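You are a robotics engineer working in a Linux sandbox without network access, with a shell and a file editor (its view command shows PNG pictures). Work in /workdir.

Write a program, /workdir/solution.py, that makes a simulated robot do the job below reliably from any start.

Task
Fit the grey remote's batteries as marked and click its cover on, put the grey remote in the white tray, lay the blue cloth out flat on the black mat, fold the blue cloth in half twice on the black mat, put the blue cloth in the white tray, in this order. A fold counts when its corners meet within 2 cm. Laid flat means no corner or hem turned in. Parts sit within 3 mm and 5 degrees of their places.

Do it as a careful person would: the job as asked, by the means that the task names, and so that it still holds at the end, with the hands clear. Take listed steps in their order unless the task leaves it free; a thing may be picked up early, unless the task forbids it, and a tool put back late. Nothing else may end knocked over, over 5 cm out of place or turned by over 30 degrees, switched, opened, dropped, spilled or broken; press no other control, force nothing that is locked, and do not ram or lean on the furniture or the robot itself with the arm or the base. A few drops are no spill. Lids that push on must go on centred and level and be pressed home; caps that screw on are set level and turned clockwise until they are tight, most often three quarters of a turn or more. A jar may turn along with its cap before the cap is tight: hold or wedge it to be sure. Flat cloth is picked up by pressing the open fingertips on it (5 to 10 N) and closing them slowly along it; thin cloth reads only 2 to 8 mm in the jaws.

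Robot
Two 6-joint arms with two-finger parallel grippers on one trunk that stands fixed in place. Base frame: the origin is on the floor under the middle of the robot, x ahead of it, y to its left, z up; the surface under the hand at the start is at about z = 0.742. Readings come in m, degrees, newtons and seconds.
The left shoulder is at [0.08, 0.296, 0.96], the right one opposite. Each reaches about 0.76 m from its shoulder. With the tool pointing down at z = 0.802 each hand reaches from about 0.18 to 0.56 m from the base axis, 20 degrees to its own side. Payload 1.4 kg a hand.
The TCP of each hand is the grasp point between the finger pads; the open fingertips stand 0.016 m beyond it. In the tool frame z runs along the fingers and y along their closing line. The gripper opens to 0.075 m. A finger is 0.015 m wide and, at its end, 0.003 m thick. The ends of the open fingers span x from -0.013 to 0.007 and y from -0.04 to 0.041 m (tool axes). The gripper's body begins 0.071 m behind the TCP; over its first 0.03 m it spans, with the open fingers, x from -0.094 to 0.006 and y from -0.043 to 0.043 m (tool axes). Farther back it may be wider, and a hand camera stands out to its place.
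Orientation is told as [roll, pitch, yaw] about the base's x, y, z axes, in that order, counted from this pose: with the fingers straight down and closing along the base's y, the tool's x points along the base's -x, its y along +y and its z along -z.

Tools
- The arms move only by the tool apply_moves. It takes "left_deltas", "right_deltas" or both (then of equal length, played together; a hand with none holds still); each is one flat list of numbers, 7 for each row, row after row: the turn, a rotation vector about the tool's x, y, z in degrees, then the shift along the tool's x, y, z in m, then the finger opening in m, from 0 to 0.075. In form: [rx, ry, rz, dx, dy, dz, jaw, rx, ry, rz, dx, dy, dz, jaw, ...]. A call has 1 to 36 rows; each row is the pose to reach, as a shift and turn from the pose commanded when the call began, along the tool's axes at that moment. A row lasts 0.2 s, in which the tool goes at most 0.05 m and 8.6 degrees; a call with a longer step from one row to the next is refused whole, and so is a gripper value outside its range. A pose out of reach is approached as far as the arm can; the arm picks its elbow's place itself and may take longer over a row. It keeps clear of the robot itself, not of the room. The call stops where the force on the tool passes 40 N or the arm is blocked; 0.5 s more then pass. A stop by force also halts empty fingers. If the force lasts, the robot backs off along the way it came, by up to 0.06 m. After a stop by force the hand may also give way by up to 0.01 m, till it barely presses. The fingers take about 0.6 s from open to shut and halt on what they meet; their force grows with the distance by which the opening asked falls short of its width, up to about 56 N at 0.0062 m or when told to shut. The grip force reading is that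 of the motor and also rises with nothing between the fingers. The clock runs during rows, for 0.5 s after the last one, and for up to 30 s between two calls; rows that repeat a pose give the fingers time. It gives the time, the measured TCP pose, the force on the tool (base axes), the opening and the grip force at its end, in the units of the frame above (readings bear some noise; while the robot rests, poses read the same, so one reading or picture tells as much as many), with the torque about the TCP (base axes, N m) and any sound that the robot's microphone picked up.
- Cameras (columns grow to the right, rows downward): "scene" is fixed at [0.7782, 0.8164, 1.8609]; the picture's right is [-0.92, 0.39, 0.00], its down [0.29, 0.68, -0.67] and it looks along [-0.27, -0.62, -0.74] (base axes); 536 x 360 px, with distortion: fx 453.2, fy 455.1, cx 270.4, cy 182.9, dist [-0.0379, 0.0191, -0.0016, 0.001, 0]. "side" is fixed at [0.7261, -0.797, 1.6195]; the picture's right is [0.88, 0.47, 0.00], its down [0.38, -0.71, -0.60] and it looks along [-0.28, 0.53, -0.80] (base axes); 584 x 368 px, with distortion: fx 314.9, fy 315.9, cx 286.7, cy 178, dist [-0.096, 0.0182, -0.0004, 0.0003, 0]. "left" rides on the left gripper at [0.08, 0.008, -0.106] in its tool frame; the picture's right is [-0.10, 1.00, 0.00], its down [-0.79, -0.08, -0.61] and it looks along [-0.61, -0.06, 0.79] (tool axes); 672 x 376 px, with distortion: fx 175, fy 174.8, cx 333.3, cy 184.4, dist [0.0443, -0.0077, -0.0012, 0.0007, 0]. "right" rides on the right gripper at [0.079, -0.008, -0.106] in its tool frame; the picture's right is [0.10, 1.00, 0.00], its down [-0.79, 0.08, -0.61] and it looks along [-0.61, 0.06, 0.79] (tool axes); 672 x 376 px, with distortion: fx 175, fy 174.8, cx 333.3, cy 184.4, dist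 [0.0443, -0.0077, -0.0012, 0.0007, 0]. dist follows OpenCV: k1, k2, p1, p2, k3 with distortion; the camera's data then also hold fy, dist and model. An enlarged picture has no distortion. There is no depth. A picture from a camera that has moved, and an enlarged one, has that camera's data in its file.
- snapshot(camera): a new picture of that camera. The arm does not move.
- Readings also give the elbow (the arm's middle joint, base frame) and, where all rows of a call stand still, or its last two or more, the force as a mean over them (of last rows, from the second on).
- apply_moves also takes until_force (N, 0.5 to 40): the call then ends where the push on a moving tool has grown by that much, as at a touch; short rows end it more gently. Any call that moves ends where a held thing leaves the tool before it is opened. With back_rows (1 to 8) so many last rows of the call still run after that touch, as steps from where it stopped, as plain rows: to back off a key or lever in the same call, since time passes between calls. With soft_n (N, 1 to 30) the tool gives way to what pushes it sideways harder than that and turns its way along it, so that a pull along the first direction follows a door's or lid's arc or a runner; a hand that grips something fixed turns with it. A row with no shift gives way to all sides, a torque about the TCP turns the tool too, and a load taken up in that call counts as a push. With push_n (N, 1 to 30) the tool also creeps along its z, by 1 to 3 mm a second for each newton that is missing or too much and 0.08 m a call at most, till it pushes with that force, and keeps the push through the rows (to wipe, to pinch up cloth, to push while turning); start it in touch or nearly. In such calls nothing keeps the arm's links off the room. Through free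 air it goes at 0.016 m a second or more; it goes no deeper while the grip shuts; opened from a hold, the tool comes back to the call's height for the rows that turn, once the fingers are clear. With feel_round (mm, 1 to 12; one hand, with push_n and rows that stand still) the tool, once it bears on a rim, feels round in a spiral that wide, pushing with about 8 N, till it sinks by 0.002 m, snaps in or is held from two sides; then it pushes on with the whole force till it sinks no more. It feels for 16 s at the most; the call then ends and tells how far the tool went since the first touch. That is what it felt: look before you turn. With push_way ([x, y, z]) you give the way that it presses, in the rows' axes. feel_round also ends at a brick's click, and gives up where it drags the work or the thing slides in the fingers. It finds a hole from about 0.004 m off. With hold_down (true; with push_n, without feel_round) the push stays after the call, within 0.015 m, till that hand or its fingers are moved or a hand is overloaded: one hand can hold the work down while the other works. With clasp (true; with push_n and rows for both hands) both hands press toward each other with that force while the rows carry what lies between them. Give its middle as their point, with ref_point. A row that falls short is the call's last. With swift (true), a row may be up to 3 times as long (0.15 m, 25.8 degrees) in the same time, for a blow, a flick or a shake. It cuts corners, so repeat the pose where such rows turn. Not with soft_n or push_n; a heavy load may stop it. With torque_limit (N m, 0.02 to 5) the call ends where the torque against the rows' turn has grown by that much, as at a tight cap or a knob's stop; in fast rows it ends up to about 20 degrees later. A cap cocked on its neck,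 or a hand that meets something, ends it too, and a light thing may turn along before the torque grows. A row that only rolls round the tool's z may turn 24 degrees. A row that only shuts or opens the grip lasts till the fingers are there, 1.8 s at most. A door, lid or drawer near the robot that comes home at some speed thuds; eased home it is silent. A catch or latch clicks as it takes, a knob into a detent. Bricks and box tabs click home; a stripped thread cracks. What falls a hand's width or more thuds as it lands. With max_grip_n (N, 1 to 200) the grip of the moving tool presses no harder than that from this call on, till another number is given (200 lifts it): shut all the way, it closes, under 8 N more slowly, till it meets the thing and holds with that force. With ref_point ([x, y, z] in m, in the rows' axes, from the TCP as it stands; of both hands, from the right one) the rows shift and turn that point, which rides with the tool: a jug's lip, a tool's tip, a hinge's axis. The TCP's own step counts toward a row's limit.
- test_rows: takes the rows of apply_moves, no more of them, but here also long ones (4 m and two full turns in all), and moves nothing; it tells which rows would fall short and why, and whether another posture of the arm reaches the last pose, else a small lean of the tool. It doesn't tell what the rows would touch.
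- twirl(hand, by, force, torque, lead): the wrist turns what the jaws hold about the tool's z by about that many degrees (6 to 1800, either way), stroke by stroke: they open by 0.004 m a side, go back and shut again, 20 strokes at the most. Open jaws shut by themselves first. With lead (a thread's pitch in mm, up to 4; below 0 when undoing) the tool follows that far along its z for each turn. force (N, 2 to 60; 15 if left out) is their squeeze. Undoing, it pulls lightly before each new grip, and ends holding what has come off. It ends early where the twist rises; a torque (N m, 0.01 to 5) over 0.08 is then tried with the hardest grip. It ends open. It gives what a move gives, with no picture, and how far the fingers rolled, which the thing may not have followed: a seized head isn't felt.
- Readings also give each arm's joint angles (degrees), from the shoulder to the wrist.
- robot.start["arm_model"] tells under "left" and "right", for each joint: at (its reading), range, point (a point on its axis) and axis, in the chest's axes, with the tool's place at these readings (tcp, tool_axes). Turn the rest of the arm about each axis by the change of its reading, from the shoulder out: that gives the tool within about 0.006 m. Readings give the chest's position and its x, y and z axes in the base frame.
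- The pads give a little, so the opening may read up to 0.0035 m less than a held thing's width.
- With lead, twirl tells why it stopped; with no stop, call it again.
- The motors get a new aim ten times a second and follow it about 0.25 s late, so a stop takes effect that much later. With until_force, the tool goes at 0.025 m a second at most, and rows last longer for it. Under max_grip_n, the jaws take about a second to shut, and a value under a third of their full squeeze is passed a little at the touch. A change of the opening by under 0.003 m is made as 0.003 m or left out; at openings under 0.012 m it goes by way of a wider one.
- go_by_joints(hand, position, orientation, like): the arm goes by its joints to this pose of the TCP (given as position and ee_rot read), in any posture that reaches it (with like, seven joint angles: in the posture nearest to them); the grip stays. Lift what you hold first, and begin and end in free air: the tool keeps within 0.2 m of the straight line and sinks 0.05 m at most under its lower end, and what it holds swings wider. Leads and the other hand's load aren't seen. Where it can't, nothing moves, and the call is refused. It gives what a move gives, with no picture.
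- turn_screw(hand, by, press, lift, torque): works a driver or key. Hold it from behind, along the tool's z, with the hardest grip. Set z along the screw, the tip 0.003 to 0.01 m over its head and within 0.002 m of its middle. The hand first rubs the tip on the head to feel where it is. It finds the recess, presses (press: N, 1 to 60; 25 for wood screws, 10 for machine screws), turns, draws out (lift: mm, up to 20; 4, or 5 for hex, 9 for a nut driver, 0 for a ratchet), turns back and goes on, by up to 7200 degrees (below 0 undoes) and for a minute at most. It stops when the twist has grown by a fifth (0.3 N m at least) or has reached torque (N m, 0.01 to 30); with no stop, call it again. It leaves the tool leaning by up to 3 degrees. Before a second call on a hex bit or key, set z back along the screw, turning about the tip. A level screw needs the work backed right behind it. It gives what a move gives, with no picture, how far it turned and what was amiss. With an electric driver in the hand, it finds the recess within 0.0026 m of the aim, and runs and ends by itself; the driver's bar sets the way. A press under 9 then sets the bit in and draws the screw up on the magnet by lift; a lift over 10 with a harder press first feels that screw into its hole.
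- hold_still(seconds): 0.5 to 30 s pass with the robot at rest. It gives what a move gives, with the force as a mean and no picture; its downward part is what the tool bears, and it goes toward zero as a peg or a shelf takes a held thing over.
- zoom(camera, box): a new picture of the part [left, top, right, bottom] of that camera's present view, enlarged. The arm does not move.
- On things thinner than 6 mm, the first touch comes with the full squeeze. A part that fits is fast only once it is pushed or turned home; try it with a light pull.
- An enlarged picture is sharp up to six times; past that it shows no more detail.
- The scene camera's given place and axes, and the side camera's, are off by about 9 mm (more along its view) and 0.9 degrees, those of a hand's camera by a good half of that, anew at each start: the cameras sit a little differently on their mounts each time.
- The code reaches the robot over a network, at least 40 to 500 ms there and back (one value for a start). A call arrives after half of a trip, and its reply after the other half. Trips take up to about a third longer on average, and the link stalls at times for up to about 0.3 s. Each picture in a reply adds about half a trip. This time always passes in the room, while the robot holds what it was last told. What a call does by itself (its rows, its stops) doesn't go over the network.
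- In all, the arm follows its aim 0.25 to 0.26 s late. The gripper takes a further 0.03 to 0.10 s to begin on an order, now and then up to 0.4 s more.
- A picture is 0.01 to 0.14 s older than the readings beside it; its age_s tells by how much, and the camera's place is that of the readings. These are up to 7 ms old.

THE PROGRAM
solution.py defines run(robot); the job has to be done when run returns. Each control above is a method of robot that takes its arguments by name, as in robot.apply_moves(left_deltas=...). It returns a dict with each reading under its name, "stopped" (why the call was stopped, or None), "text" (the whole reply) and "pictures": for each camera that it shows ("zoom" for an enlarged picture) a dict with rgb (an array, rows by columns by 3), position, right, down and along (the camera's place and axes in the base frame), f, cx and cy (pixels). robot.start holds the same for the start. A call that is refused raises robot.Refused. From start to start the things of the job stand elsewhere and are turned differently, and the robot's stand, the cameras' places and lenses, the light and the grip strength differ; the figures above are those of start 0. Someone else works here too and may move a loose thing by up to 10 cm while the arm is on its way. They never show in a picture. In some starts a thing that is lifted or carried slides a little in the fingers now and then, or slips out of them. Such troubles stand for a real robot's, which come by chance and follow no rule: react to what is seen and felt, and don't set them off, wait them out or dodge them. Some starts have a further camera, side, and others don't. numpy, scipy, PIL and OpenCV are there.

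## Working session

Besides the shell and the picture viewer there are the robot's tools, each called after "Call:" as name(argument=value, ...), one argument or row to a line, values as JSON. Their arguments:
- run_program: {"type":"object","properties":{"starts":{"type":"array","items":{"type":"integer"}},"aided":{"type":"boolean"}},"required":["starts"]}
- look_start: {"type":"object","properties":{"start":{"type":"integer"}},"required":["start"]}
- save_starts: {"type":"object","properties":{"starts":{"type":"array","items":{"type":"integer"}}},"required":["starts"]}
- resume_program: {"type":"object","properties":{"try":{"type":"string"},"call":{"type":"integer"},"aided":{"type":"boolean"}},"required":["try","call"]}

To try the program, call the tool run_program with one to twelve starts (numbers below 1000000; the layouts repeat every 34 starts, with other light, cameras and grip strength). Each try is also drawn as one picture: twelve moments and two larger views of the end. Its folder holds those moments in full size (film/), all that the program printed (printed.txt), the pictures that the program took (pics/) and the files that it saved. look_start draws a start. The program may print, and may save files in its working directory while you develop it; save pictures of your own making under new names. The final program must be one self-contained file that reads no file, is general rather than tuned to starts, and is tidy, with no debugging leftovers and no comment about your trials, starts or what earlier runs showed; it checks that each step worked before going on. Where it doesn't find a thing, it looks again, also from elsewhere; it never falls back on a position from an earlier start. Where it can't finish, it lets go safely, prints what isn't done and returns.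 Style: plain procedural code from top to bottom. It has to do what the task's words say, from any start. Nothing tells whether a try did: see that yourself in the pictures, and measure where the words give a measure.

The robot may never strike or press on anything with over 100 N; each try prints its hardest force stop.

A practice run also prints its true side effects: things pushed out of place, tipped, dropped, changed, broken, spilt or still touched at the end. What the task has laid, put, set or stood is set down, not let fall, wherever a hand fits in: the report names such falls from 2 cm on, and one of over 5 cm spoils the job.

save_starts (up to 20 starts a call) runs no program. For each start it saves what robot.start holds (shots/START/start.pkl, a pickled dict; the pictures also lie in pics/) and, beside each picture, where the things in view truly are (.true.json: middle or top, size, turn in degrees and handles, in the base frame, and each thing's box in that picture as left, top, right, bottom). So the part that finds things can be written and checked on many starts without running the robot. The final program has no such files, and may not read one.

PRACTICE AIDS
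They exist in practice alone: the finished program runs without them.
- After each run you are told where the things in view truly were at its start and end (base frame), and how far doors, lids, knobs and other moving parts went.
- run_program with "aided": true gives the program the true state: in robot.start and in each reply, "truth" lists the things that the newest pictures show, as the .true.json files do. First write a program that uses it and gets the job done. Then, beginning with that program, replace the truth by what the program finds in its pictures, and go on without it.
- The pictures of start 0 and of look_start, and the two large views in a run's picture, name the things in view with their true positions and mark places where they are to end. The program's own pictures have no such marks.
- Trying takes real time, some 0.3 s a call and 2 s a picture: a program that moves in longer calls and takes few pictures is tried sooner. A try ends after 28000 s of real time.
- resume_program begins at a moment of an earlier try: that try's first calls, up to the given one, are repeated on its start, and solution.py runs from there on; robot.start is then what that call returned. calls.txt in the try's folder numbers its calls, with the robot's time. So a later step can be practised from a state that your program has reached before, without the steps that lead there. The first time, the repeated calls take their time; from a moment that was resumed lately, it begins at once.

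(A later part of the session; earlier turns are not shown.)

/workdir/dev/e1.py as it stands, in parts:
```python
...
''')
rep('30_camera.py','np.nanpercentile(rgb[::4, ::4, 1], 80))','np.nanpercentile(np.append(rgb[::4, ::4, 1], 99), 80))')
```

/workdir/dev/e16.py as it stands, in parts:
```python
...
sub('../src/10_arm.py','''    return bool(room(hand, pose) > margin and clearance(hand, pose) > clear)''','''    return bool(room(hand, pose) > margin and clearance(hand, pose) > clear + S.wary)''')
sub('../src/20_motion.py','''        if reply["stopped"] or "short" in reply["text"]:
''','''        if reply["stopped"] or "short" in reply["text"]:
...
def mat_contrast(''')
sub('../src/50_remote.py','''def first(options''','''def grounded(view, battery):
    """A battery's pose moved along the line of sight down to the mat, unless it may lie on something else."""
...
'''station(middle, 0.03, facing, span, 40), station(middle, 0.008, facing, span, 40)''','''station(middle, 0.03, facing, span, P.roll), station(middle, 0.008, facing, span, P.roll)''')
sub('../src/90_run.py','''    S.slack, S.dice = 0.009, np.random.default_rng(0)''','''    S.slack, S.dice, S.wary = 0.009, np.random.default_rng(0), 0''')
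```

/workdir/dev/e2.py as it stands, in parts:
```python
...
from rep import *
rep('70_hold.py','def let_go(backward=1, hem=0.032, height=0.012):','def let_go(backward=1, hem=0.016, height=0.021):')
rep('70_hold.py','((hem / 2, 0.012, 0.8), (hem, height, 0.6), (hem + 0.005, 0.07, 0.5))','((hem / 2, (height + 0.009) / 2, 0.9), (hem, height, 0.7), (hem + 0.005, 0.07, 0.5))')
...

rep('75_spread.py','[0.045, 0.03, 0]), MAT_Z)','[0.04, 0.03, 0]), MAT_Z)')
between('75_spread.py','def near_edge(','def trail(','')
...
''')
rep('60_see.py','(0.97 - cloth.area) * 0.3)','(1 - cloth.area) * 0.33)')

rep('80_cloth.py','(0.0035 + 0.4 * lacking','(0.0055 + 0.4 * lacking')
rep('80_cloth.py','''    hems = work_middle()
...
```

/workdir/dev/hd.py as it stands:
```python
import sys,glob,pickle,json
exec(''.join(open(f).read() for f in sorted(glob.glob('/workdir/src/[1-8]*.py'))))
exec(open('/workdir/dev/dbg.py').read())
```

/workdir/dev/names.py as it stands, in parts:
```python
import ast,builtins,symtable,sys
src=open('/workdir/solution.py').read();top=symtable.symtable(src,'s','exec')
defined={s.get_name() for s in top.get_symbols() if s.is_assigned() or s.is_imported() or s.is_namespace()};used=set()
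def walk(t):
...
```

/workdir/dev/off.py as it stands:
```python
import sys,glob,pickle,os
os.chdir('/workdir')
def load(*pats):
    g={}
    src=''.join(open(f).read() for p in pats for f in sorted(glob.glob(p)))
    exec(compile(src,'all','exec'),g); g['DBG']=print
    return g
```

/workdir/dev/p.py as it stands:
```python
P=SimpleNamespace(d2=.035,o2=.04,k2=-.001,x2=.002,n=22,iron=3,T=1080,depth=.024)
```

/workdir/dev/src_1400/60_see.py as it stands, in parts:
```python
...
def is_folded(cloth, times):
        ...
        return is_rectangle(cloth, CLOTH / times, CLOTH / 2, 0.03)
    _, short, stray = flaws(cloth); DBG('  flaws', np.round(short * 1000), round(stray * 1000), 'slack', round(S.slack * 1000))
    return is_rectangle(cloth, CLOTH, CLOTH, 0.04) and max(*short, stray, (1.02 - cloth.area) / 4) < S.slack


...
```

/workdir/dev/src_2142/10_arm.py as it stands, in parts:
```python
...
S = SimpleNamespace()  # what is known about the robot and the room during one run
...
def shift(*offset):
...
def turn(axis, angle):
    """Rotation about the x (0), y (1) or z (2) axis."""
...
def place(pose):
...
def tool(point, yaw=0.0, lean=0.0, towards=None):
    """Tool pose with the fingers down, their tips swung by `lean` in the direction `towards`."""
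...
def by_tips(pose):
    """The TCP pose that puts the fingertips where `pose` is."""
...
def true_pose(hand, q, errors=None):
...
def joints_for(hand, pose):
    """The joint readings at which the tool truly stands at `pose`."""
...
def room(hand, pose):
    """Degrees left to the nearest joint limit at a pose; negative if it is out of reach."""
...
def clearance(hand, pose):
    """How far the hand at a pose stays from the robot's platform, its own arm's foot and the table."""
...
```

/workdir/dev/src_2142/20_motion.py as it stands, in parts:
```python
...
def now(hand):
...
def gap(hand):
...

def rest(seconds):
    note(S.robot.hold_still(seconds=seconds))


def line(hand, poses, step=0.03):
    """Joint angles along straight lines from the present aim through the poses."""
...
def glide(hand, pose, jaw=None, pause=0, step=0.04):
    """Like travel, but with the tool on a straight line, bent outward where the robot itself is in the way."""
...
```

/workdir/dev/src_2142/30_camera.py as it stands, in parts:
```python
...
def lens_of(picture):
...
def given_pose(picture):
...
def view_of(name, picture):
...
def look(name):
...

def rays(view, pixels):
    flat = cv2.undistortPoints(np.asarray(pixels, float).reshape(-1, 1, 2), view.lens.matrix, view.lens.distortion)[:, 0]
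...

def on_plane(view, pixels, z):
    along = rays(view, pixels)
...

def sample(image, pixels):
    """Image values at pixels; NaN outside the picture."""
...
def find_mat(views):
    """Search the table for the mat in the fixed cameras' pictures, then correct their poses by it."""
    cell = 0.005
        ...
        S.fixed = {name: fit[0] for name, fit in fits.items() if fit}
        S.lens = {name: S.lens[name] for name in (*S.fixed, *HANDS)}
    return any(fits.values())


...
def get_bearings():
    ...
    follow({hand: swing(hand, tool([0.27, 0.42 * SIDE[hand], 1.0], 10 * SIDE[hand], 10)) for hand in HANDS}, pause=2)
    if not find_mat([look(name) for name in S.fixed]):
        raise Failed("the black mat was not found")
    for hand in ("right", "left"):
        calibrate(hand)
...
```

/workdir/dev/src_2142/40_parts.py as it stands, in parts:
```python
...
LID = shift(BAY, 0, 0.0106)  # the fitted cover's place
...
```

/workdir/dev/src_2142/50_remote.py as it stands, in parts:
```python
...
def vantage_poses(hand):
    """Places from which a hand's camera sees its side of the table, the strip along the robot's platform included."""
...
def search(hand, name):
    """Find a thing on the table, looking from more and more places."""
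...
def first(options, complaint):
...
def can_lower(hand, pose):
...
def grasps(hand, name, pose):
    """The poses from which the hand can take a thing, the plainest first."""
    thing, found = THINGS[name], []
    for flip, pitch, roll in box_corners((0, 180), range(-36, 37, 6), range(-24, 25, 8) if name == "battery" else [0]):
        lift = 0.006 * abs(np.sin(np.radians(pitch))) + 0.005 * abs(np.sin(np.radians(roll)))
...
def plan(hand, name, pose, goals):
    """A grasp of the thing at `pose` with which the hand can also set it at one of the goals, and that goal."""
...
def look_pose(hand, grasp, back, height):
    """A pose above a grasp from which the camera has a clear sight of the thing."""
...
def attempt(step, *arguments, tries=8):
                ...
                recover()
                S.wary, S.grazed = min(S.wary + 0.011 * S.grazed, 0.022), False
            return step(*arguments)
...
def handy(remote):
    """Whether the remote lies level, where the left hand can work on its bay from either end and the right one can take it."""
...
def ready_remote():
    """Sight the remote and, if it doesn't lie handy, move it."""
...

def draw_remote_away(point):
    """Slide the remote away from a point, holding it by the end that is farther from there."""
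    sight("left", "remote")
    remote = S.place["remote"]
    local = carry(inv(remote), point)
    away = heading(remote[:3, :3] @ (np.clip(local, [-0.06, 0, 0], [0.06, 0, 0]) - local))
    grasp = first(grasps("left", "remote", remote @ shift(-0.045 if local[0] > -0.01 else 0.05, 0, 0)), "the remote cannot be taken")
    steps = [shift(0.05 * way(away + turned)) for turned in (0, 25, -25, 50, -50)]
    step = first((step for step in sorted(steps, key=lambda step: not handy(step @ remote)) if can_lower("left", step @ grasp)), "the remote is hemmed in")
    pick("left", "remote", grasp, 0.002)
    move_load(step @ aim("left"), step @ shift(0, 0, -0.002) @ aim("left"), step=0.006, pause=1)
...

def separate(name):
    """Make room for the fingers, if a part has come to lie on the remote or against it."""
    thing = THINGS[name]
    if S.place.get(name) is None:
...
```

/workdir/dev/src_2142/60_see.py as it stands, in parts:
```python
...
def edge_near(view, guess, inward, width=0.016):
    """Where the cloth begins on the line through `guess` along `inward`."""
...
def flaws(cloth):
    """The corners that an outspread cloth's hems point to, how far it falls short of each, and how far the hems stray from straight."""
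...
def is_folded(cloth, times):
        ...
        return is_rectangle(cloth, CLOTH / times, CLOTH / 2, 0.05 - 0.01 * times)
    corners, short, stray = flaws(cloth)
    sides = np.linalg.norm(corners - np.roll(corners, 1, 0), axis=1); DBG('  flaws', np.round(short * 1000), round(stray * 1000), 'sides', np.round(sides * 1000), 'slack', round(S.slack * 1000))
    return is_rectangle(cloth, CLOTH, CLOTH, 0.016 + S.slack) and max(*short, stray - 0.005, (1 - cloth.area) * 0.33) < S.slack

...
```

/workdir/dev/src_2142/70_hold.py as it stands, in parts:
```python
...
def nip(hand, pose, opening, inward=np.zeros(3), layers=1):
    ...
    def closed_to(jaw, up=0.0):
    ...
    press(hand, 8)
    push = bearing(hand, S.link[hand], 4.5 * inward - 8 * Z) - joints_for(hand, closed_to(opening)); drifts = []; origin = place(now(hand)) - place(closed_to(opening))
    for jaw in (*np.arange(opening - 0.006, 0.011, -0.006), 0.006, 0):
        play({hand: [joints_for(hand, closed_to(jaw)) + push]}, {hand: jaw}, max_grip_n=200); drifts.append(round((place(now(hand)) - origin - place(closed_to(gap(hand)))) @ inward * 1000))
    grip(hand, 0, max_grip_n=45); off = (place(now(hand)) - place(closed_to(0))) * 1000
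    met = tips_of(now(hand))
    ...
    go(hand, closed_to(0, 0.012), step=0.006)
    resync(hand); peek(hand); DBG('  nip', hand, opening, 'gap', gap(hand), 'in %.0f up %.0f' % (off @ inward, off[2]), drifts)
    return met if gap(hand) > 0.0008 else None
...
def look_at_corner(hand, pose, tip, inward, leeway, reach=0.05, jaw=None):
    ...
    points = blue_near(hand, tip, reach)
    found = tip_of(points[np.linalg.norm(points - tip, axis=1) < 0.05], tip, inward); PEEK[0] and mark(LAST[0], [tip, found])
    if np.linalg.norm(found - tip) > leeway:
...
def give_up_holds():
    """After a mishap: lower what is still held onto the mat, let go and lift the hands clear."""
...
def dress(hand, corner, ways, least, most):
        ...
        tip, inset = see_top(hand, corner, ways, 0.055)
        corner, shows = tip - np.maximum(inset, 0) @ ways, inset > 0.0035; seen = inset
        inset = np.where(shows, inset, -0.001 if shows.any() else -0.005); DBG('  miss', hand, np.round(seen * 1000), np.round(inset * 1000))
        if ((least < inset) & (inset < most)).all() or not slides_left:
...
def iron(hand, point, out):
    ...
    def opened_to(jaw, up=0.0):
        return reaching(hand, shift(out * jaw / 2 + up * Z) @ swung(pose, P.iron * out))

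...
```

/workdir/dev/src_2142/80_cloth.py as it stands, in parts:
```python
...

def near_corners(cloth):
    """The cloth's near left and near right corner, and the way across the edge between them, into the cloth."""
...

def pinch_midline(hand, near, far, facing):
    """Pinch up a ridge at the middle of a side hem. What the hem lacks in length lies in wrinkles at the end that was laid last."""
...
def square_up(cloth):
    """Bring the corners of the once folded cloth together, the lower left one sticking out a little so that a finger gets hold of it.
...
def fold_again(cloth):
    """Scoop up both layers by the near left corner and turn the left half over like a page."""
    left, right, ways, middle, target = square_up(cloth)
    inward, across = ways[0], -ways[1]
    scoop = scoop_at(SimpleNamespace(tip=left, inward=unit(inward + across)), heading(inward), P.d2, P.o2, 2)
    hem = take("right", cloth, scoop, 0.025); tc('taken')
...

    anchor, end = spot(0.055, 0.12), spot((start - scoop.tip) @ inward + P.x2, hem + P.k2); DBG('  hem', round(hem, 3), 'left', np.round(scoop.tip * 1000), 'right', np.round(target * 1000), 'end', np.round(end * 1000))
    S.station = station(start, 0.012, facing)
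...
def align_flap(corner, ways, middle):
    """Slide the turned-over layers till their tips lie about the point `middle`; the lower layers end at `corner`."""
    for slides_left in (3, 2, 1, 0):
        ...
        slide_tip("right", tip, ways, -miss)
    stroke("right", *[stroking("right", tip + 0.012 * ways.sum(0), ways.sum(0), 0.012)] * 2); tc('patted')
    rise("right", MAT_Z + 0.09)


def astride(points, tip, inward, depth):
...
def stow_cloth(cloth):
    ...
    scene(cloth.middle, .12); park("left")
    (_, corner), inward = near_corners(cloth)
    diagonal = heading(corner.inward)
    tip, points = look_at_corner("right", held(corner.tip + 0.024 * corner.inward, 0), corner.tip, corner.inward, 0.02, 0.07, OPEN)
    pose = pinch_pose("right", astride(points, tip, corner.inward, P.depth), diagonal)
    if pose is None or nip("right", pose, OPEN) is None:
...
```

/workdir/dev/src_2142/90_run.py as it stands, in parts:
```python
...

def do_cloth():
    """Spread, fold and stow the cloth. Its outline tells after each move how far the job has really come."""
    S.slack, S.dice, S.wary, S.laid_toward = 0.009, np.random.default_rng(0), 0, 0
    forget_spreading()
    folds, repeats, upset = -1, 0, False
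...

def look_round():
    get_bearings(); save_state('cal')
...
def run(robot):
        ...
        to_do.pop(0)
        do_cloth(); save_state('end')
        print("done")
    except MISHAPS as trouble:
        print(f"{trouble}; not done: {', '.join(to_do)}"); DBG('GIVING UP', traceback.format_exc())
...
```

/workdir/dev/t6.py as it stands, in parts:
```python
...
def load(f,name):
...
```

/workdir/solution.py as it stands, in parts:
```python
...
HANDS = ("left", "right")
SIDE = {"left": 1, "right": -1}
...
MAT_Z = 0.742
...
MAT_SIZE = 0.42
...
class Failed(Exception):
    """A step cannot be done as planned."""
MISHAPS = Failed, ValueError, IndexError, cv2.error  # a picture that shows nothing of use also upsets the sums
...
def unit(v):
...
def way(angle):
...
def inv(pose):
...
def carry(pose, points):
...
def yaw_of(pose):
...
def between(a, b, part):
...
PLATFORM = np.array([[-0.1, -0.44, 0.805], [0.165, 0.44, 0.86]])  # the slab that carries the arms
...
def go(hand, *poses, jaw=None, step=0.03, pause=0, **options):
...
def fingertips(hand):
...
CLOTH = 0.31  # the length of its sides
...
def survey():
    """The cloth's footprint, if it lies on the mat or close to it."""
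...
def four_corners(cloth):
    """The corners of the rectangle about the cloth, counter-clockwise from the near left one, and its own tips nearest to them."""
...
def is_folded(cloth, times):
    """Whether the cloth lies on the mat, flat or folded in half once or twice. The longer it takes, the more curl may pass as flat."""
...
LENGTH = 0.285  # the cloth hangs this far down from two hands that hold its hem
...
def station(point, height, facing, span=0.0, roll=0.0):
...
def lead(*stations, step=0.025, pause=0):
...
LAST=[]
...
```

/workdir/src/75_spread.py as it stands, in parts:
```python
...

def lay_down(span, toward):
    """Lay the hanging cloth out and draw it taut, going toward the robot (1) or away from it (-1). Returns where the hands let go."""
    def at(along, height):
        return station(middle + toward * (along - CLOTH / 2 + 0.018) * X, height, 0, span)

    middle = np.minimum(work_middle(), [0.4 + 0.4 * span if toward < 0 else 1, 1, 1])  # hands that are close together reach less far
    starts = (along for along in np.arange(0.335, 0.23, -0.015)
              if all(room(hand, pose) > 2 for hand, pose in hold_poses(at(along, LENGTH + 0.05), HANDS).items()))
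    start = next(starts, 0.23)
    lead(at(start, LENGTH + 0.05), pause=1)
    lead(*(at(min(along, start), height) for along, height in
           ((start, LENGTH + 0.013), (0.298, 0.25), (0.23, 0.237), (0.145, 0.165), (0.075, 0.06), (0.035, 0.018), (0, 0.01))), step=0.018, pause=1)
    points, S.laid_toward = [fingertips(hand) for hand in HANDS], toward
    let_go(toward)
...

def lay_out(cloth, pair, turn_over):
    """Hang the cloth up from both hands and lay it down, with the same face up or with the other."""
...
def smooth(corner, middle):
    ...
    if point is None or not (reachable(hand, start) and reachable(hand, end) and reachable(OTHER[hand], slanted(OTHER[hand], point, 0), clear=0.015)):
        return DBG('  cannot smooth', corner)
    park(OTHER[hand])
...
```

```bash
cd /workdir; for r in 136 137; do python3 dev/l4.py $r 2>/dev/null | grep -A6 -E "^==|nip right 0.075" | grep -E "^==|off  |splayed|ironed" | awk '/^==/{printf "\n%s ",$0} !/^==/{match($0,/D[0-9]+/); printf "%s:%s ",$1,substr($0,RSTART,RLENGTH)}'; done; echo; python3 dev/l4.py 137 | grep -E "^==|splayed|ironed" | cut -c1-70; cat dev/dbg.py | grep -n "^def \|^class \|^[A-Z]*=" | cut -c1-90; python3 -c "import pyflakes" 
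```

```text
== 72 
== 73 
== 74 
== 75 off:D28 splayed:D24 ironed:D17 
== 76 off:D31 
== 77 off:D27 
== 78 
== 79 off:D17 splayed:D21 ironed:D22 
== 80 
== 81 off:D39 splayed:D33 ironed:D34 
== 82 off: splayed: ironed: 
== 83 off: 
== 72 off:D26 splayed:D43 ironed:D48 
== 73 off:D32 splayed:D18 ironed:D13 
== 74 off:D34 splayed:D24 ironed:D17 
== 75 
== 76 off:D41 splayed:D39 ironed:D43 
== 77 
== 78 off: splayed: ironed: 
== 79 off:D203 splayed: ironed: 
== 80 off:D24 splayed:D20 ironed:D14 
== 81 off:D21 splayed:D23 ironed:D24 
== 82 
== 83 
== 72
  splayed z1  5 -24, 17, 3| -24,  2, 3| -17,-26, 3| D43 top 41 at [ 44
  ironed  z1  5 -28, 17, 3| -27, -1, 3| -22,-31, 3| D48 top 39 at [ 45
== 73
  splayed z1  3  -2,  0, 4| -14,  8, 5|   1,  0,13| D18 top 28 at [ 51
  ironed  z1  3  -2,  0, 4|  -5,  4, 6|   5, -3,12| D13 top 25 at [ 52
== 74
  splayed z1  3   3, -3, 3|  -7,  4,16|   2,  7,25| D24 top 25 at [ 39
  ironed  z1  3   3, -4, 3|  -8,  5,10|  -4,  2,18| D17 top 19 at [ 40
== 75
== 76
  splayed z1  3 -13,-32, 3| -21,-33, 3| -27,-26, 3| D39 top 35 at [ 49
  ironed  z1  3 -15,-33, 3| -24,-35, 3| -32,-29, 3| D43 top 31 at [ 49
== 77
== 78
  splayed R2-1 [ -43 -234    3] z1 1 L3-4 [2 5 5] z4 3
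  ironed  R2-1 [ -53 -251    3] z1 4 L3-4 [ 1  2 20] z4 10
== 79
  splayed R2-1 [ -61 -209    3] z1 -1 L3-4 [7 3 3] z4 3
  ironed  R2-1 [ -52 -202    3] z1 -1 L3-4 [12  1  3] z4 3
== 80
  splayed z1  5  -1, -9, 5|   7, -6,16|   6,  7,16| D20 top 37 at [ 33
  ironed  z1  4  -1, -8, 5|   6, -5, 9|   7,  3,10| D14 top 36 at [ 33
== 81
  splayed z1  6 -23, -2, 5| -15, -7,12| -19,  0,11| D23 top 34 at [ 43
  ironed  z1  6 -24, -1, 3| -22, -6, 9| -24, -3, 9| D24 top 31 at [ 43
== 82
== 83
5:def DBG(*a):
7:def save_state(name):
10:class Spy:
27:def load_state(robot,path,calls):
29:def truth(name): return S.robot.truth.get(name)
30:def show(h,tag=''):
33:def keep(view,name):
35:def guard(f):
40:def W(p):
42:def tcorners(): return W(np.array(truth('blue cloth')[0]['own_corners']))
43:def tcloth(tag=''):
45:def shot(name,cam,centre,half=0.22):
47:def overlay(view,things,name=None):
55:NK=[0]
56:def keep_fit(view,things):
59:def tparts():
62:def save_state(name):
65:def rec(tag,goal):
67:def tparts():
71:NP=[0]
72:def pic(im,kind):
74:def mark(view,points):
79:PEEK=[True]
80:def peek(hand):
82:def draw_survey(cloth,views):
97:def tc(tag):
101:def old_state(robot,path,calls):
105:LAST=[]
106:def scene(c,h=.16):
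108:def start_number(): return int(os.getcwd().split('start')[-1])
109:def bench(robot,run='086'):
114:def keep_top(view,corner,ways,tip):Traceback (most recent call last):
  File "<string>", line 1, in <module>
    import pyflakes
ModuleNotFoundError: No module named 'pyflakes'
```

```bash
cd /workdir && cat > dev/t36.py <<'E'
exec(open('/workdir/dev/hd.py').read());exec(open('/workdir/dev/p.py').read())
DBG=lambda *a:None
S.__dict__.update(pickle.load(open('/workdir/runs/138_start94/cal.pkl','rb')))
S.place={'remote':shift(.349,-.027,.742)@turn(2,43)}
for yy in (43,223):
  S.place={'remote':shift(.349,-.027,.742)@turn(2,yy)}
  pose=shift(.204,.16,.74)@turn(2,135)
  for w in (0,.003,.0055,.008,.011):
    S.wary=w
    goals=[S.place['remote']@g for g in (LID,LID@turn(2,180))]
    g=plan('left','cover',pose,goals)[0]; planned=g is not None
    if g is None: g=next(grasps('left','cover',pose),None)
    if g is None: print(w,'none');continue
    lp=look_pose('left',g,0,.055)
    print(yy,w,planned,np.round(place(g),3),np.round(joints_for('left',g)),'clear',round(clearance('left',g),4),'look',np.round(place(lp),3),round(clearance('left',lp),4))
    if w==0:
        for v in vantage_poses('left')[:1]:
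            S.goal['left']=joints_for('left',v)
            def follow(p,*a,**k):
                print('  path',[round(clearance('left',true_pose('left',q))*1000) for q in p['left']]);print([np.round(place(true_pose('left',q)),3).tolist() for q in p['left']][9:14]);return True
            resync=lambda h:None
            glide('left',lp)
E
OMP_NUM_THREADS=1 python3 dev/t36.py
```

```text
43 0 True [0.21  0.154 0.76 ] [ 47.  44. 111.  53.  87.   0.] clear 0.0075 look [0.21  0.154 0.815] 0.0086
  path [154, 145, 137, 129, 114, 98, 81, 65, 49, 33, 19, 9]
[[0.231, 0.192, 0.843], [0.22, 0.173, 0.829], [0.21, 0.154, 0.815]]
0.003 none
0.0055 none
0.008 none
0.011 none
223 0 False [0.21  0.154 0.76 ] [ 47.  44. 111.  53.  87.   0.] clear 0.0075 look [0.21  0.154 0.815] 0.0086
  path [154, 145, 137, 129, 114, 98, 81, 65, 49, 33, 19, 9]
[[0.231, 0.192, 0.843], [0.22, 0.173, 0.829], [0.21, 0.154, 0.815]]
0.003 none
0.0055 none
0.008 none
0.011 none
```

```bash
cd /workdir && python3 - <<'E'
import sys
sys.path.insert(0,'dev'); from rep import *
rep('50_remote.py','range(-36, 37, 6)','range(-54, 55, 6)')
rep('50_remote.py','S.wary, S.grazed = min(S.wary + 0.011 * S.grazed, 0.022), False','S.wary, S.grazed = min(S.wary + 0.011, 0.022) if S.grazed else S.wary * 0.7, False')
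E
sed -i 's/for w in (0,.003,.0055,.008,.011)/for w in (0,.0055,.008,.011,.022)/; s/for yy in (43,223)/for yy in (43,)/' dev/t36.py; time OMP_NUM_THREADS=1 python3 dev/t36.py
```

```text
43 0 True [0.21  0.154 0.76 ] [ 47.  44. 111.  53.  87.   0.] clear 0.0075 look [0.21  0.154 0.815] 0.0086
  path [154, 145, 137, 129, 114, 98, 81, 65, 49, 33, 19, 9]
[[0.231, 0.192, 0.843], [0.22, 0.173, 0.829], [0.21, 0.154, 0.815]]
0.0055 none
0.008 none
0.011 none
0.022 none
real	0m0.725s
user	0m0.668s
sys	0m0.056s
```

```bash
cd /workdir && cat >> dev/t36.py <<'E'
S.wary=0
for flip in (0,180):
  for roll in (0,8,-8):
    row=[]
    for pitch in range(-54,55,6):
        g=pose@turn(0,roll)@shift(0,0,.0035+.006*abs(np.sin(np.radians(pitch))))@by_tips(tool([0,0,0],flip,pitch))
        r=room('left',g)
        row.append('%d:%s'%(pitch,'-' if r<0 else '%d/%d/%d'%(r,1000*clearance('left',g),1000*clearance('left',shift(0,0,.04)@g))))
    print(flip,roll,' '.join(row))
E
OMP_NUM_THREADS=1 python3 dev/t36.py | tail -6
```

```text
0 0 -54:- -48:- -42:- -36:- -30:- -24:- -18:- -12:- -6:- 0:- 6:- 12:- 18:- 24:- 30:- 36:- 42:- 48:- 54:-
0 8 -54:- -48:- -42:- -36:- -30:- -24:- -18:- -12:- -6:- 0:- 6:- 12:- 18:- 24:- 30:- 36:- 42:- 48:- 54:-
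0 -8 -54:- -48:- -42:- -36:- -30:- -24:- -18:- -12:- -6:- 0:- 6:- 12:- 18:- 24:- 30:- 36:- 42:- 48:- 54:-
180 0 -54:8/-21/18 -48:15/-14/16 -42:21/-6/14 -36:28/0/11 -30:34/7/8 -24:41/7/5 -18:48/3/2 -12:45/0/-1 -6:38/-2/-4 0:32/-6/-8 6:26/-13/-11 12:20/-21/-14 18:14/-21/-14 24:8/-21/-14 30:1/-21/-14 36:- 42:- 48:- 54:-
180 8 -54:8/-24/15 -48:14/-17/20 -42:21/-10/18 -36:27/-2/16 -30:34/4/13 -24:41/10/10 -18:47/7/7 -12:45/4/3 -6:38/0/0 0:32/-2/-3 6:26/-5/-6 12:20/-15/-10 18:14/-20/-13 24:7/-21/-14 30:1/-21/-14 36:- 42:- 48:- 54:-
180 -8 -54:8/-22/15 -48:14/-15/13 -42:20/-8/10 -36:27/-1/7 -30:33/5/4 -24:40/5/0 -18:47/2/-2 -12:46/-1/-6 -6:39/-8/-9 0:33/-16/-13 6:27/-21/-14 12:21/-21/-14 18:15/-21/-14 24:9/-21/-14 30:3/-21/-14 36:- 42:- 48:- 54:-
```

```bash
cd /workdir && python3 - <<'E'
import sys
sys.path.insert(0,'dev'); from rep import *
rep('50_remote.py','range(-54, 55, 6)','range(-36, 37, 6)')
rep('50_remote.py','''def separate(name):
    """Make room for the fingers, if a part has come to lie on the remote or against it."""
''','''def draw_cover_out():
    """Slide the cover away from the robot's platform, under the closed fingertips."""
    top = carry(S.place.pop("cover"), [0, 0, 0.005])
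    poses = [by_tips(tool(top, yaw, lean, 180)) for lean in (15, 25, 35, 45) for yaw in range(-90, 91, 15)]
    poses = [pose for pose in poses if can_lower("left", pose) and can_lower("left", shift(0.05, 0, 0) @ pose)]
    if not poses:
        raise Failed("the cover is out of reach")
    pose = max(poses, key=lambda pose: min(clearance("left", shift(0, 0, up) @ pose) for up in (0, 0.045)))
    rise("left", 0.82)
    glide("left", shift(0.03, 0, 0.06) @ pose, 0)
    stroke("left", pose, shift(0.05, 0, 0) @ pose)


def separate(name):
    """Make room for the fingers, if a part has come to lie on the remote, against it or close to the robot's platform."""
''')
rep('50_remote.py','''        draw_remote_away(point)
        ready_remote()
''','''        draw_remote_away(point)
        ready_remote()
    elif name == "cover" and S.place[name][0, 3] < PLATFORM[1, 0] + 0.08 and next(grasps("left", name, S.place[name]), None) is None:
        draw_cover_out()
''')
# mat fallback
rep('30_camera.py','''        S.lens = {name: S.lens[name] for name in (*S.fixed, *HANDS)}
    return any(fits.values())
''','''        S.lens = {name: S.lens[name] for name in (*S.fixed, *HANDS)}
''')
rep('30_camera.py','''then correct their poses by it."""''','''then correct their poses by it, if one sees enough of its edge."""''')
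rep('30_camera.py','''    if not find_mat([look(name) for name in S.fixed]):
        raise Failed("the black mat was not found")
''','''    find_mat([look(name) for name in S.fixed])
''')
# lay_down as before
between('75_spread.py','def lay_down(span, toward):','def lay_out(','''def lay_down(span, toward):
    """Lay the hanging cloth out, with the hands going toward the robot (1) or away from it (-1). Returns where they let go."""
    middle = np.minimum(work_middle(), [0.4 + 0.4 * span if toward < 0 else 1, 1, 1])  # hands that are close together reach less far
    end = middle - toward * (CLOTH / 2 - 0.018) * X
    lead(station(end + toward * 0.345 * X, LENGTH + 0.05, 0, span), pause=1)
    lead(*(station(end + toward * along * X, height, 0, span) for along, height in
           ((0.345, LENGTH + 0.013), (0.3, 0.25), (0.2, 0.24), (0.12, 0.18), (0.04, 0.06), (0, 0.008))), step=0.018, pause=1)
    points, S.laid_toward = [fingertips(hand) for hand in HANDS], toward
    let_go(toward)
    return points


''')
E
grep -n -A16 "^def lay_down" src/75_spread.py | tail -7; sed -n '/^def lay_down/,/^def lay_out/p' runs/136_start72/solution.py; sed -n '/^def let_go/,/^def give_up/p' runs/136_start72/solution.py; grep -n -A2 "^def work_middle" runs/136_start72/solution.py
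cat > dev/t37.py <<'E'
exec(open('/workdir/dev/hd.py').read());exec(open('/workdir/dev/p.py').read())
DBG=lambda *a:None
S.__dict__.update(pickle.load(open('/workdir/runs/138_start94/cal.pkl','rb')))
S.wary=.011
rise=lambda *a:None
def follow(p,*a,**k):
    print('  path',min(round(clearance('left',true_pose('left',q))*1000) for q in p['left']),end='');S.goal['left']=p['left'][-1];return True
resync=lambda h:None
for x,y in((.204,.16),(.19,.05),(.19,.3),(.2,.42),(.185,.15)):
    S.place={'cover':shift(x,y,.74)@turn(2,135)};S.goal['left']=joints_for('left',vantage_poses('left')[0])
    try: draw_cover_out();print(np.round(S.goal['left']))
    except Failed as e: print(x,y,e)
# scene only, start 86
import PIL.Image
j=json.load(open('/workdir/runs/138_start86/pics/004_scene.json'));j['rgb']=np.array(PIL.Image.open('/workdir/runs/138_start86/pics/004_scene.png').convert('RGB'))
S.__dict__.update(pickle.load(open('/workdir/runs/138_start86/cal.pkl','rb')));print('with side',place(S.mat),yaw_of(S.mat))
S.fixed={'scene':given_pose(j)};S.lens['scene']=lens_of(j);S.tint['scene']=np.ones(3,np.float32)
for h in HANDS: S.link[h]=joints_for(h,tool([0.27, 0.42 * SIDE[h], 1.0], 10 * SIDE[h], 10))
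find_mat([view_of('scene',j)]);print('scene only',place(S.mat),yaw_of(S.mat),list(S.fixed))
E
OMP_NUM_THREADS=1 python3 dev/t37.py
```

```text
128-
129-
130-def lay_out(cloth, pair, turn_over):
131-    """Hang the cloth up from both hands and lay it down, with the same face up or with the other."""
132-    left, right = (pair.scoops[hand].tip for hand in HANDS)
133-    toward = 1 if (np.cross(right - left, cloth.middle - left)[2] > 0) != turn_over else -1
134-    park(OTHER[pair.first])
def lay_down(span, toward):
    """Lay the hanging cloth out, with the hands going toward the robot (1) or away from it (-1). Returns where they let go."""
    end = work_middle() - toward * (CLOTH / 2 - 0.018) * X
    lead(station(end + toward * 0.345 * X, LENGTH + 0.05, 0, span), pause=1)
    lead(*(station(end + toward * along * X, height, 0, span, roll * (toward > 0)) for along, height, roll in
           ((0.345, LENGTH + 0.013, 0), (0.3, 0.25, 0), (0.2, 0.24, 0), (0.12, 0.18, 0), (0.04, 0.06, 0), (0, 0.008, 0))), step=0.018, pause=1)
    points, S.laid_toward = [fingertips(hand) for hand in HANDS], toward
    let_go(toward)
    return points


def lay_out(cloth, pair):
def let_go(backward=1):
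    """Open the fingers a little and draw them off, away from the cloth, so that the hem unrolls."""
    back = -backward * way(S.station[3])
    ways = [hold_poses(np.r_[S.station[:3] + far * back + up * Z, S.station[3:5], part * S.station[5]], S.holds)
            for far, up, part in ((0.015, 0.012, 1), (0.02, 0.06, 0.5))]
    hands, S.holds = S.holds, []
    play({hand: [S.command[hand]] * 2 for hand in hands}, {hand: max(gap(hand) + 0.012, 0.016) for hand in hands})
    follow(together({hand: swing(hand, *(poses[hand] for poses in ways), step=0.012) for hand in hands}))


def give_up_holds():
2179:def work_middle():
2180-    """Where the cloth is laid: on the mat, a little toward where both arms reach best."""
2181-    return at_height(place(S.mat) + np.clip([0.48, -0.06, 0] - place(S.mat), [-0.035, -0.03, 0], [0.045, 0.03, 0]), MAT_Z)
  path 50  path 20  path 20  path 20  path 24  path 27[ 28.  31. 121.  40.  81.  26.]
0.19 0.05 the cover is out of reach
0.19 0.3 the cover is out of reach
0.2 0.42 the cover is out of reach
0.185 0.15 the cover is out of reach
with side [ 0.377 -0.172  0.742] -0.9046247816710125
scene only [ 0.359  -0.1707  0.742 ] -0.9760031120274909 ['scene']
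```

```bash
cd /workdir && python3 - <<'E'
import sys
sys.path.insert(0,'dev'); from rep import *
rep('50_remote.py','carry(S.place.pop("cover"), [0, 0, 0.005])','carry(S.place.pop("cover"), [0, 0, 0.005]) + 0.012 * X')
rep('80_cloth.py','''    """Slide the turned-over layers till their tips lie about the point `middle`; the lower layers end at `corner`."""''',
'''    """Slide the turned-over layers till their tips lie about the point `middle`, and note whether they do.

    The lower layers end at `corner`."""''')
rep('80_cloth.py','''tc('patted')
    rise("right", MAT_Z + 0.09)
''','''tc('patted')
    rise("right", MAT_Z + 0.09)
    S.corners_meet = np.linalg.norm(inset) < 0.018 and np.linalg.norm(miss) < 0.013
''')
rep('80_cloth.py','P.d2, P.o2, 2)','0.035, 0.04, 2)')
rep('80_cloth.py','@ inward + P.x2, hem + P.k2)','@ inward + 0.002, hem - 0.001)')
rep('80_cloth.py','corner.inward, P.depth)','corner.inward, 0.024)')
rep('70_hold.py','P.iron * out','3 * out')
rep('70_hold.py',"; drifts = []; origin = place(now(hand)) - place(closed_to(opening))","")
rep('70_hold.py',"; drifts.append(round((place(now(hand)) - origin - place(closed_to(gap(hand)))) @ inward * 1000))","")
rep('70_hold.py',"; off = (place(now(hand)) - place(closed_to(0))) * 1000","")
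rep('70_hold.py',", 'in %.0f up %.0f' % (off @ inward, off[2]), drifts)",")")
rep('70_hold.py',"; seen = inset","")
rep('70_hold.py',"np.round(seen * 1000), ","")
rep('70_hold.py',"; PEEK[0] and mark(LAST[0], [tip, found])","")
rep('75_spread.py',"        return DBG('  cannot smooth', corner)","        return")
rep('80_cloth.py',"    (_, corner), inward = near_corners(cloth)\n","    corner = open_corner(cloth)\n")
between('80_cloth.py','def near_corners(cloth):','def pinch_midline(','''def open_corner(cloth):
    """The near right corner of the twice folded cloth, where its four corners lie."""
    left, right = four_corners(cloth)[1][:2]
    return SimpleNamespace(tip=right, inward=unit(np.cross(Z, unit(right - left)) + unit(left - right)))


''')
between('30_camera.py','def on_plane(','def sample(','')
between('20_motion.py','def rest(seconds):','def line(','')
between('90_run.py','def do_cloth():','def look_round():','''PATIENCE = 1250  # seconds after which the cloth is no longer spread anew


def do_cloth():
    """Spread, fold and stow the cloth. Its outline tells after each move how far the job has really come."""
    S.slack, S.dice, S.wary, S.laid_toward, S.corners_meet = 0.009, np.random.default_rng(0), 0, 0, False
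    forget_spreading()
    folds, repeats, upset, flat = -1, 0, False, False
    for _ in range(80):
        try:
            if upset:
                upset = False
                give_up_holds()
            cloth, before = survey(), folds; tc('  now')
            late = S.reading["t"] > PATIENCE
            if folds < 0:
                flat = is_folded(cloth, 0)
                S.slack = 0.022 if late else S.slack
            folds = next((times for times in (folds + 1, folds) if 0 <= times <= 2 and is_folded(cloth, times)), -1)
            repeats = repeats + 1 if folds == before >= 0 else 0
            if repeats > 2 or folds == 2 and not (S.corners_meet or late):
                folds = -1
            if S.reading["t"] > PATIENCE + 450 * (folds >= 0):
                break
            if folds < 0:
                spread_further(cloth)
                continue
            forget_spreading()
            (fold_once, fold_again, stow_cloth)[folds](cloth)
            if folds == 2:
                return ["lay the cloth quite flat"] * (not flat) + ["bring the cloth's corners together"] * (not S.corners_meet)
        except MISHAPS as trouble:
            print(f"{trouble}; trying again"); DBG('MISHAP', trouble if isinstance(trouble, Failed) else traceback.format_exc())
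            upset = True
    raise Failed("the cloth has taken too many attempts")


''')
rep('90_run.py','''    """Spread, fold and stow the cloth. Its outline tells after each move how far the job has really come."""''','''    """Spread, fold and stow the cloth. Its outline tells after each move how far the job has really come.

    Returns what had to be left imperfect."""''')
rep('90_run.py','''        do_cloth(); save_state('end')
        print("done")
''','''        to_do = do_cloth(); save_state('end')
        print(f"the cloth is in the tray; not done: {', '.join(to_do)}" if to_do else "done")
''')
rep('80_cloth.py','''    left, right, ways, middle, target = square_up(cloth)
''','''    S.corners_meet = False
    left, right, ways, middle, target = square_up(cloth)
''')
E
cat > dev/tidy.py <<'E'
import ast,glob,re
DEBUG={'DBG','show','keep_fit','keep_top','rec','tparts','peek','mark','draw_survey','tc','pic','shot','scene','save_state'}
def is_debug(n):
    if isinstance(n,ast.Expr) and isinstance(n.value,ast.Call) and isinstance(n.value.func,ast.Name) and n.value.func.id in DEBUG: return True
    if isinstance(n,ast.Assign) and isinstance(n.targets[0],ast.Subscript) and getattr(n.targets[0].value,'id','') in('LAST','PEEK'): return True
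    return False
src='\n\n\n'.join(open(f).read().strip('\n') for f in sorted(glob.glob('/workdir/src/[1-9]*.py')))+'\n'
lines=src.split('\n')
for n in sorted((n for n in ast.walk(ast.parse(src)) if is_debug(n)),key=lambda n:(-n.lineno,-n.col_offset)):
    assert n.lineno==n.end_lineno,n.lineno
    l=lines[n.lineno-1];a,b=l[:n.col_offset],l[n.end_col_offset:]
    if a.strip():
        assert a.endswith('; '),l
        l=a[:-2]+b
    elif b.strip():
        assert b.startswith('; '),l
        l=a+b[2:]
    else: l='@@DEL'
    lines[n.lineno-1]=l
out='\n'.join(l for l in lines if l!='@@DEL')
ast.parse(out)
open('/workdir/solution.py','w').write(out)
print(len(out.split('\n')),'lines')
for k,l in enumerate(out.split('\n'),1):
    if re.search(r'\b(DBG|PEEK|LAST|traceback|truth|P\.)',l) or (';' in re.sub(r'"[^"]*"|#.*','',l) and '"""' not in l) or len(l)>150: print(k,len(l),l[:170])
E
python3 dev/tidy.py; cat dev/names.py; python3 dev/names.py 1
```

```text
2635 lines
412 151     return {hand: list(np.column_stack([np.interp(parts * len(path), range(len(path) + 1), angles) for angles in np.transpose([S.goal[hand], *path])]))
1422 155     step = first((step for step in sorted(steps, key=lambda step: not handy(step @ remote)) if can_lower("left", step @ grasp)), "the remote is hemmed in")
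1711 152             corners.append(SimpleNamespace(tip=rim[k], inward=unit((far - rim[k]).sum(0)), blunt=np.linalg.norm(near[0] + along[0] * sides[0] - rim[k]),
1793 176     return np.abs(carry(inv(S.mat), cloth.rim)[:, :2]).max() < MAT_SIZE / 2 + 0.005 and np.abs(sides - [long, short] * 2).max() < slack and abs(fill - 1) < slack / short 
1837 156         kernels = [cv2.line(np.zeros((2 * length + 1,) * 2, np.float32), (length, length), (2 * length, length + k), 1 / length) for k in range(-18, 19, 2)]
2132 153     return tip, np.array([(tip - edge_near(view, corner + ((tip - corner) @ along + 0.007) * along, inward, 0.004)) @ inward for inward, along in sides])
import ast,builtins,symtable,sys
src=open('/workdir/solution.py').read();top=symtable.symtable(src,'s','exec')
defined={s.get_name() for s in top.get_symbols() if s.is_assigned() or s.is_imported() or s.is_namespace()};used=set()
def walk(t):
    for s in t.get_symbols():
        if s.is_referenced() and (s.is_global() or t is top):
            used.add(s.get_name())
            if s.get_name() not in defined and not hasattr(builtins,s.get_name()): print('undefined',s.get_name(),'in',t.get_name())
    for c in t.get_children(): walk(c)
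walk(top)
if len(sys.argv)>1: print('unused',sorted(defined-used))
unused ['rays', 'run']
```

```bash
cd /workdir && python3 - <<'E'
import sys
sys.path.insert(0,'dev'); from rep import *
between('30_camera.py','def rays(','def sample(','')
rep('20_motion.py','''    return {hand: list(np.column_stack([np.interp(parts * len(path), range(len(path) + 1), angles) for angles in np.transpose([S.goal[hand], *path])]))
''','''    return {hand: list(np.column_stack([np.interp(parts * len(path), range(len(path) + 1), angles)
                                        for angles in np.transpose([S.goal[hand], *path])]))
''')
rep('50_remote.py','''    steps = [shift(0.05 * way(away + turned)) for turned in (0, 25, -25, 50, -50)]
    step = first((step for step in sorted(steps, key=lambda step: not handy(step @ remote)) if can_lower("left", step @ grasp)), "the remote is hemmed in")
''','''    steps = sorted((shift(0.05 * way(away + turned)) for turned in (0, 25, -25, 50, -50)), key=lambda step: not handy(step @ remote))
    step = first((step for step in steps if can_lower("left", step @ grasp)), "the remote is hemmed in")
''')
rep('60_see.py','''inward=unit((far - rim[k]).sum(0)), blunt=''','''inward=unit((far - rim[k]).sum(0)),
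                                           blunt=''')
rep('60_see.py','''    return np.abs(carry(inv(S.mat), cloth.rim)[:, :2]).max() < MAT_SIZE / 2 + 0.005 and np.abs(sides''','''    inside = np.abs(carry(inv(S.mat), cloth.rim)[:, :2]).max() < MAT_SIZE / 2 + 0.005
    return inside and np.abs(sides''')
rep('60_see.py','''(2 * length, length + k), 1 / length) for k in''','''(2 * length, length + k), 1 / length)
                   for k in''')
rep('60_see.py','''    sides = np.linalg.norm(corners - np.roll(corners, 1, 0), axis=1); DBG('  flaws', np.round(short * 1000), round(stray * 1000), 'sides', np.round(sides * 1000), 'slack', round(S.slack * 1000))
''','')
rep('60_see.py','''    corners, short, stray = flaws(cloth)
    return is_rect''','''    _, short, stray = flaws(cloth)
    return is_rect''')
rep('70_hold.py','''    return tip, np.array([(tip - edge_near(view, corner + ((tip - corner) @ along + 0.007) * along, inward, 0.004)) @ inward for inward, along in sides])
''','''    return tip, np.array([(tip - edge_near(view, corner + ((tip - corner) @ along + 0.007) * along, inward, 0.004)) @ inward
                          for inward, along in sides])
''')
rep('90_run.py','''            late = S.reading["t"] > PATIENCE
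            if folds < 0:
                flat = is_folded(cloth, 0)
                S.slack = 0.022 if late else S.slack
''','''            time_left = PATIENCE - S.reading["t"]
            if folds < 0:
                flat = is_folded(cloth, 0)
                S.slack = S.slack if time_left > 0 else 0.022
''')
rep('90_run.py','''            if repeats > 2 or folds == 2 and not (S.corners_meet or late):
                folds = -1
            if S.reading["t"] > PATIENCE + 450 * (folds >= 0):
''','''            if repeats > 2 or folds == 2 and not S.corners_meet and time_left > 600:
                folds = -1
            if time_left + 420 * (folds >= 0) < 0:
''')
E
python3 dev/tidy.py; python3 dev/names.py 1; python3 - <<'E'
import ast
t=ast.parse(open('/workdir/solution.py').read())
for f in t.body:
    if isinstance(f,ast.FunctionDef):
        st={n.id for n in ast.walk(f) if isinstance(n,ast.Name) and isinstance(n.ctx,ast.Store)}|{a.arg for n in ast.walk(f) if isinstance(n,ast.arguments) for a in n.args}
        ld={n.id for n in ast.walk(f) if isinstance(n,ast.Name) and isinstance(n.ctx,ast.Load)}
        if st-ld-{'_'}: print(f.name,st-ld-{'_'})
import re,collections
s=open('/workdir/solution.py').read()
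c=collections.Counter(re.findall(r'\bS\.(\w+)',s));print(c)
E
grep -n "#" solution.py | grep -v -- "-----" | cut -c1-190; sed -n '/^PATIENCE/,$p' solution.py
```

```text
2634 lines
unused ['run']
calibrate {'start'}
is_rectangle {'box'}
Counter({'place': 61, 'mat': 31, 'holds': 21, 'load': 19, 'station': 18, 'command': 15, 'link': 14, 'fallen': 10, 'fixed': 9, 'errors': 8, 'goal': 8, 'lens': 8, 'slack': 8, 'wary': 7, 'motor': 7, 'robot': 7, 'table': 7, 'marks': 7, 'reading': 6, 'grazed': 5, 'unsure': 5, 'filled': 5, 'corners_meet': 5, 'heard': 4, 'mount': 4, 'tint': 4, 'jaw': 3, 'views': 3, 'aside': 3, 'laid_toward': 3, 'dice': 2, 'spreading': 2, '__dict__': 1})
22:TIP = 0.016  # the fingertips stand this far beyond the TCP
25:S = SimpleNamespace()  # what is known about the robot and the room during one run
32:MISHAPS = Failed, ValueError, IndexError, cv2.error  # a picture that shows nothing of use also upsets the sums
127:PLATFORM = np.array([[-0.1, -0.44, 0.805], [0.165, 0.44, 0.86]])  # the slab that carries the arms
131:FLEX = np.array([0, 0.04, 0, 0.33, 0.85, 0.15])  # degrees per N m of load
132:PLAY = np.array([0.14, 0.03, 0.02, 0.04, 0.07, 0.05])  # backlash between motor and link
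133:STIFFNESS = np.array([80, 80, 80, 10, 10, 10.0])  # N m per radian
134:FRICTION = np.array([[-0.3, -0.75, -0.9, -0.6, -0.45, -0.5], [0.3, 0.22, 0.45, 0.6, 0.45, 0.5]])  # degrees of lag, down and up
135:LOAD_FRICTION = np.array([0, 0.11, 0, 0, 0, 0])  # and more per N m of load
357:            for hand in HANDS if reply["stopped"] else commands:  # a stop drops what both arms were told
655:MAT_EDGE[:, 2] = TABLE_Z - MAT_Z  # the outline that shows is the mat's foot
909:# The remote and the cover have their origin under their middle, a battery in its middle with x toward plus.
910:BAY = 0.043  # the middle of the bay, along the remote
911:SLOT = 0.009  # each slot's distance from the remote's middle line
912:RADIUS, SLEEVE = 0.00715, (-0.025, 0.0105)  # a battery's radius, and where its red part begins and ends
913:SEAT = 0.0127  # the height of a fitted battery's axis
914:LID = shift(BAY, 0, 0.0106)  # the fitted cover's place
916:ENDS = ((-83.6, 12.2), (74.3, 86))  # the rounded body before and behind the bay
1037:# For each thing: the pieces that are fitted, the half size, how far a first guess may be off, the scores from which it
1038:# counts as spotted and as made out, the fingertips' height in its frame, its width in the jaws, their opening and squeeze,
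1039:# and how it may lie on other things after a fall (height and pitch).
1048:CARRY = 0.036  # things are carried this high above the table
1049:SLOW = 0.014  # and by steps of this length
1050:WIDE = (0.007, 0.004, 0.002, 0.001, 0.0006)  # the reaches of a fit that starts from a rough guess
1051:TILT = 9  # a part goes into the remote one end first, at this angle
1665:CLOTH = 0.31  # the length of its sides
1666:BLUE = 0.075  # from this share of blue on, a pixel shows the cloth
1845:OUTSIDE = 0.009  # to scoop up a hem, one fingertip comes down this far outside it and the other on the cloth
1846:LAYER = 0.001  # the height that each further layer adds under a fingertip
1847:LENGTH = 0.285  # the cloth hangs this far down from two hands that hold its hem
2291:    middle = np.minimum(work_middle(), [0.4 + 0.4 * span if toward < 0 else 1, 1, 1])  # hands that are close together reach less far
2471:    # The flap's far end lags behind, so the left hand sweeps it over: part of the way while the right one holds
2472:    # the corner, and all the way while that one pins it down. In between it holds the flap for the right one to let go.
2567:PATIENCE = 1250  # seconds after which the cloth is no longer spread anew
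PATIENCE = 1250  # seconds after which the cloth is no longer spread anew


def do_cloth():
    """Spread, fold and stow the cloth. Its outline tells after each move how far the job has really come.

    Returns what had to be left imperfect."""
    S.slack, S.dice, S.wary, S.laid_toward, S.corners_meet = 0.009, np.random.default_rng(0), 0, 0, False
    forget_spreading()
    folds, repeats, upset, flat = -1, 0, False, False
    for _ in range(80):
        try:
            if upset:
                upset = False
                give_up_holds()
            cloth, before = survey(), folds
            time_left = PATIENCE - S.reading["t"]
            if folds < 0:
                flat = is_folded(cloth, 0)
                S.slack = S.slack if time_left > 0 else 0.022
            folds = next((times for times in (folds + 1, folds) if 0 <= times <= 2 and is_folded(cloth, times)), -1)
            repeats = repeats + 1 if folds == before >= 0 else 0
            if repeats > 2 or folds == 2 and not S.corners_meet and time_left > 600:
                folds = -1
            if time_left + 420 * (folds >= 0) < 0:
                break
            if folds < 0:
                spread_further(cloth)
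                continue
            forget_spreading()
            (fold_once, fold_again, stow_cloth)[folds](cloth)
            if folds == 2:
                return ["lay the cloth quite flat"] * (not flat) + ["bring the cloth's corners together"] * (not S.corners_meet)
        except MISHAPS as trouble:
            print(f"{trouble}; trying again")
            upset = True
    raise Failed("the cloth has taken too many attempts")


def look_round():
    get_bearings()
    S.table = table_cells(look_over())


def run(robot):
    begin(robot)
    S.place, S.marks, S.aside, S.filled, S.fallen, S.load, S.holds = {}, {}, {}, [], set(), None, []
    to_do = ["fit the batteries", "click the cover on", "put the remote in the tray", "spread, fold and stow the cloth"]
    try:
        attempt(look_round)
        attempt(read_slots)
        for slot in (1, -1):
            attempt(fit_part, "battery", slot)
        to_do.pop(0)
        attempt(fit_part, "cover", 0)
        to_do.pop(0)
        attempt(stow_remote)
        to_do.pop(0)
        to_do = do_cloth()
        print(f"the cloth is in the tray; not done: {', '.join(to_do)}" if to_do else "done")
    except MISHAPS as trouble:
        print(f"{trouble}; not done: {', '.join(to_do)}")
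        for let_go_safely in (recover, give_up_holds):
            try:
                let_go_safely()
            except MISHAPS as trouble:
                print(trouble)
```

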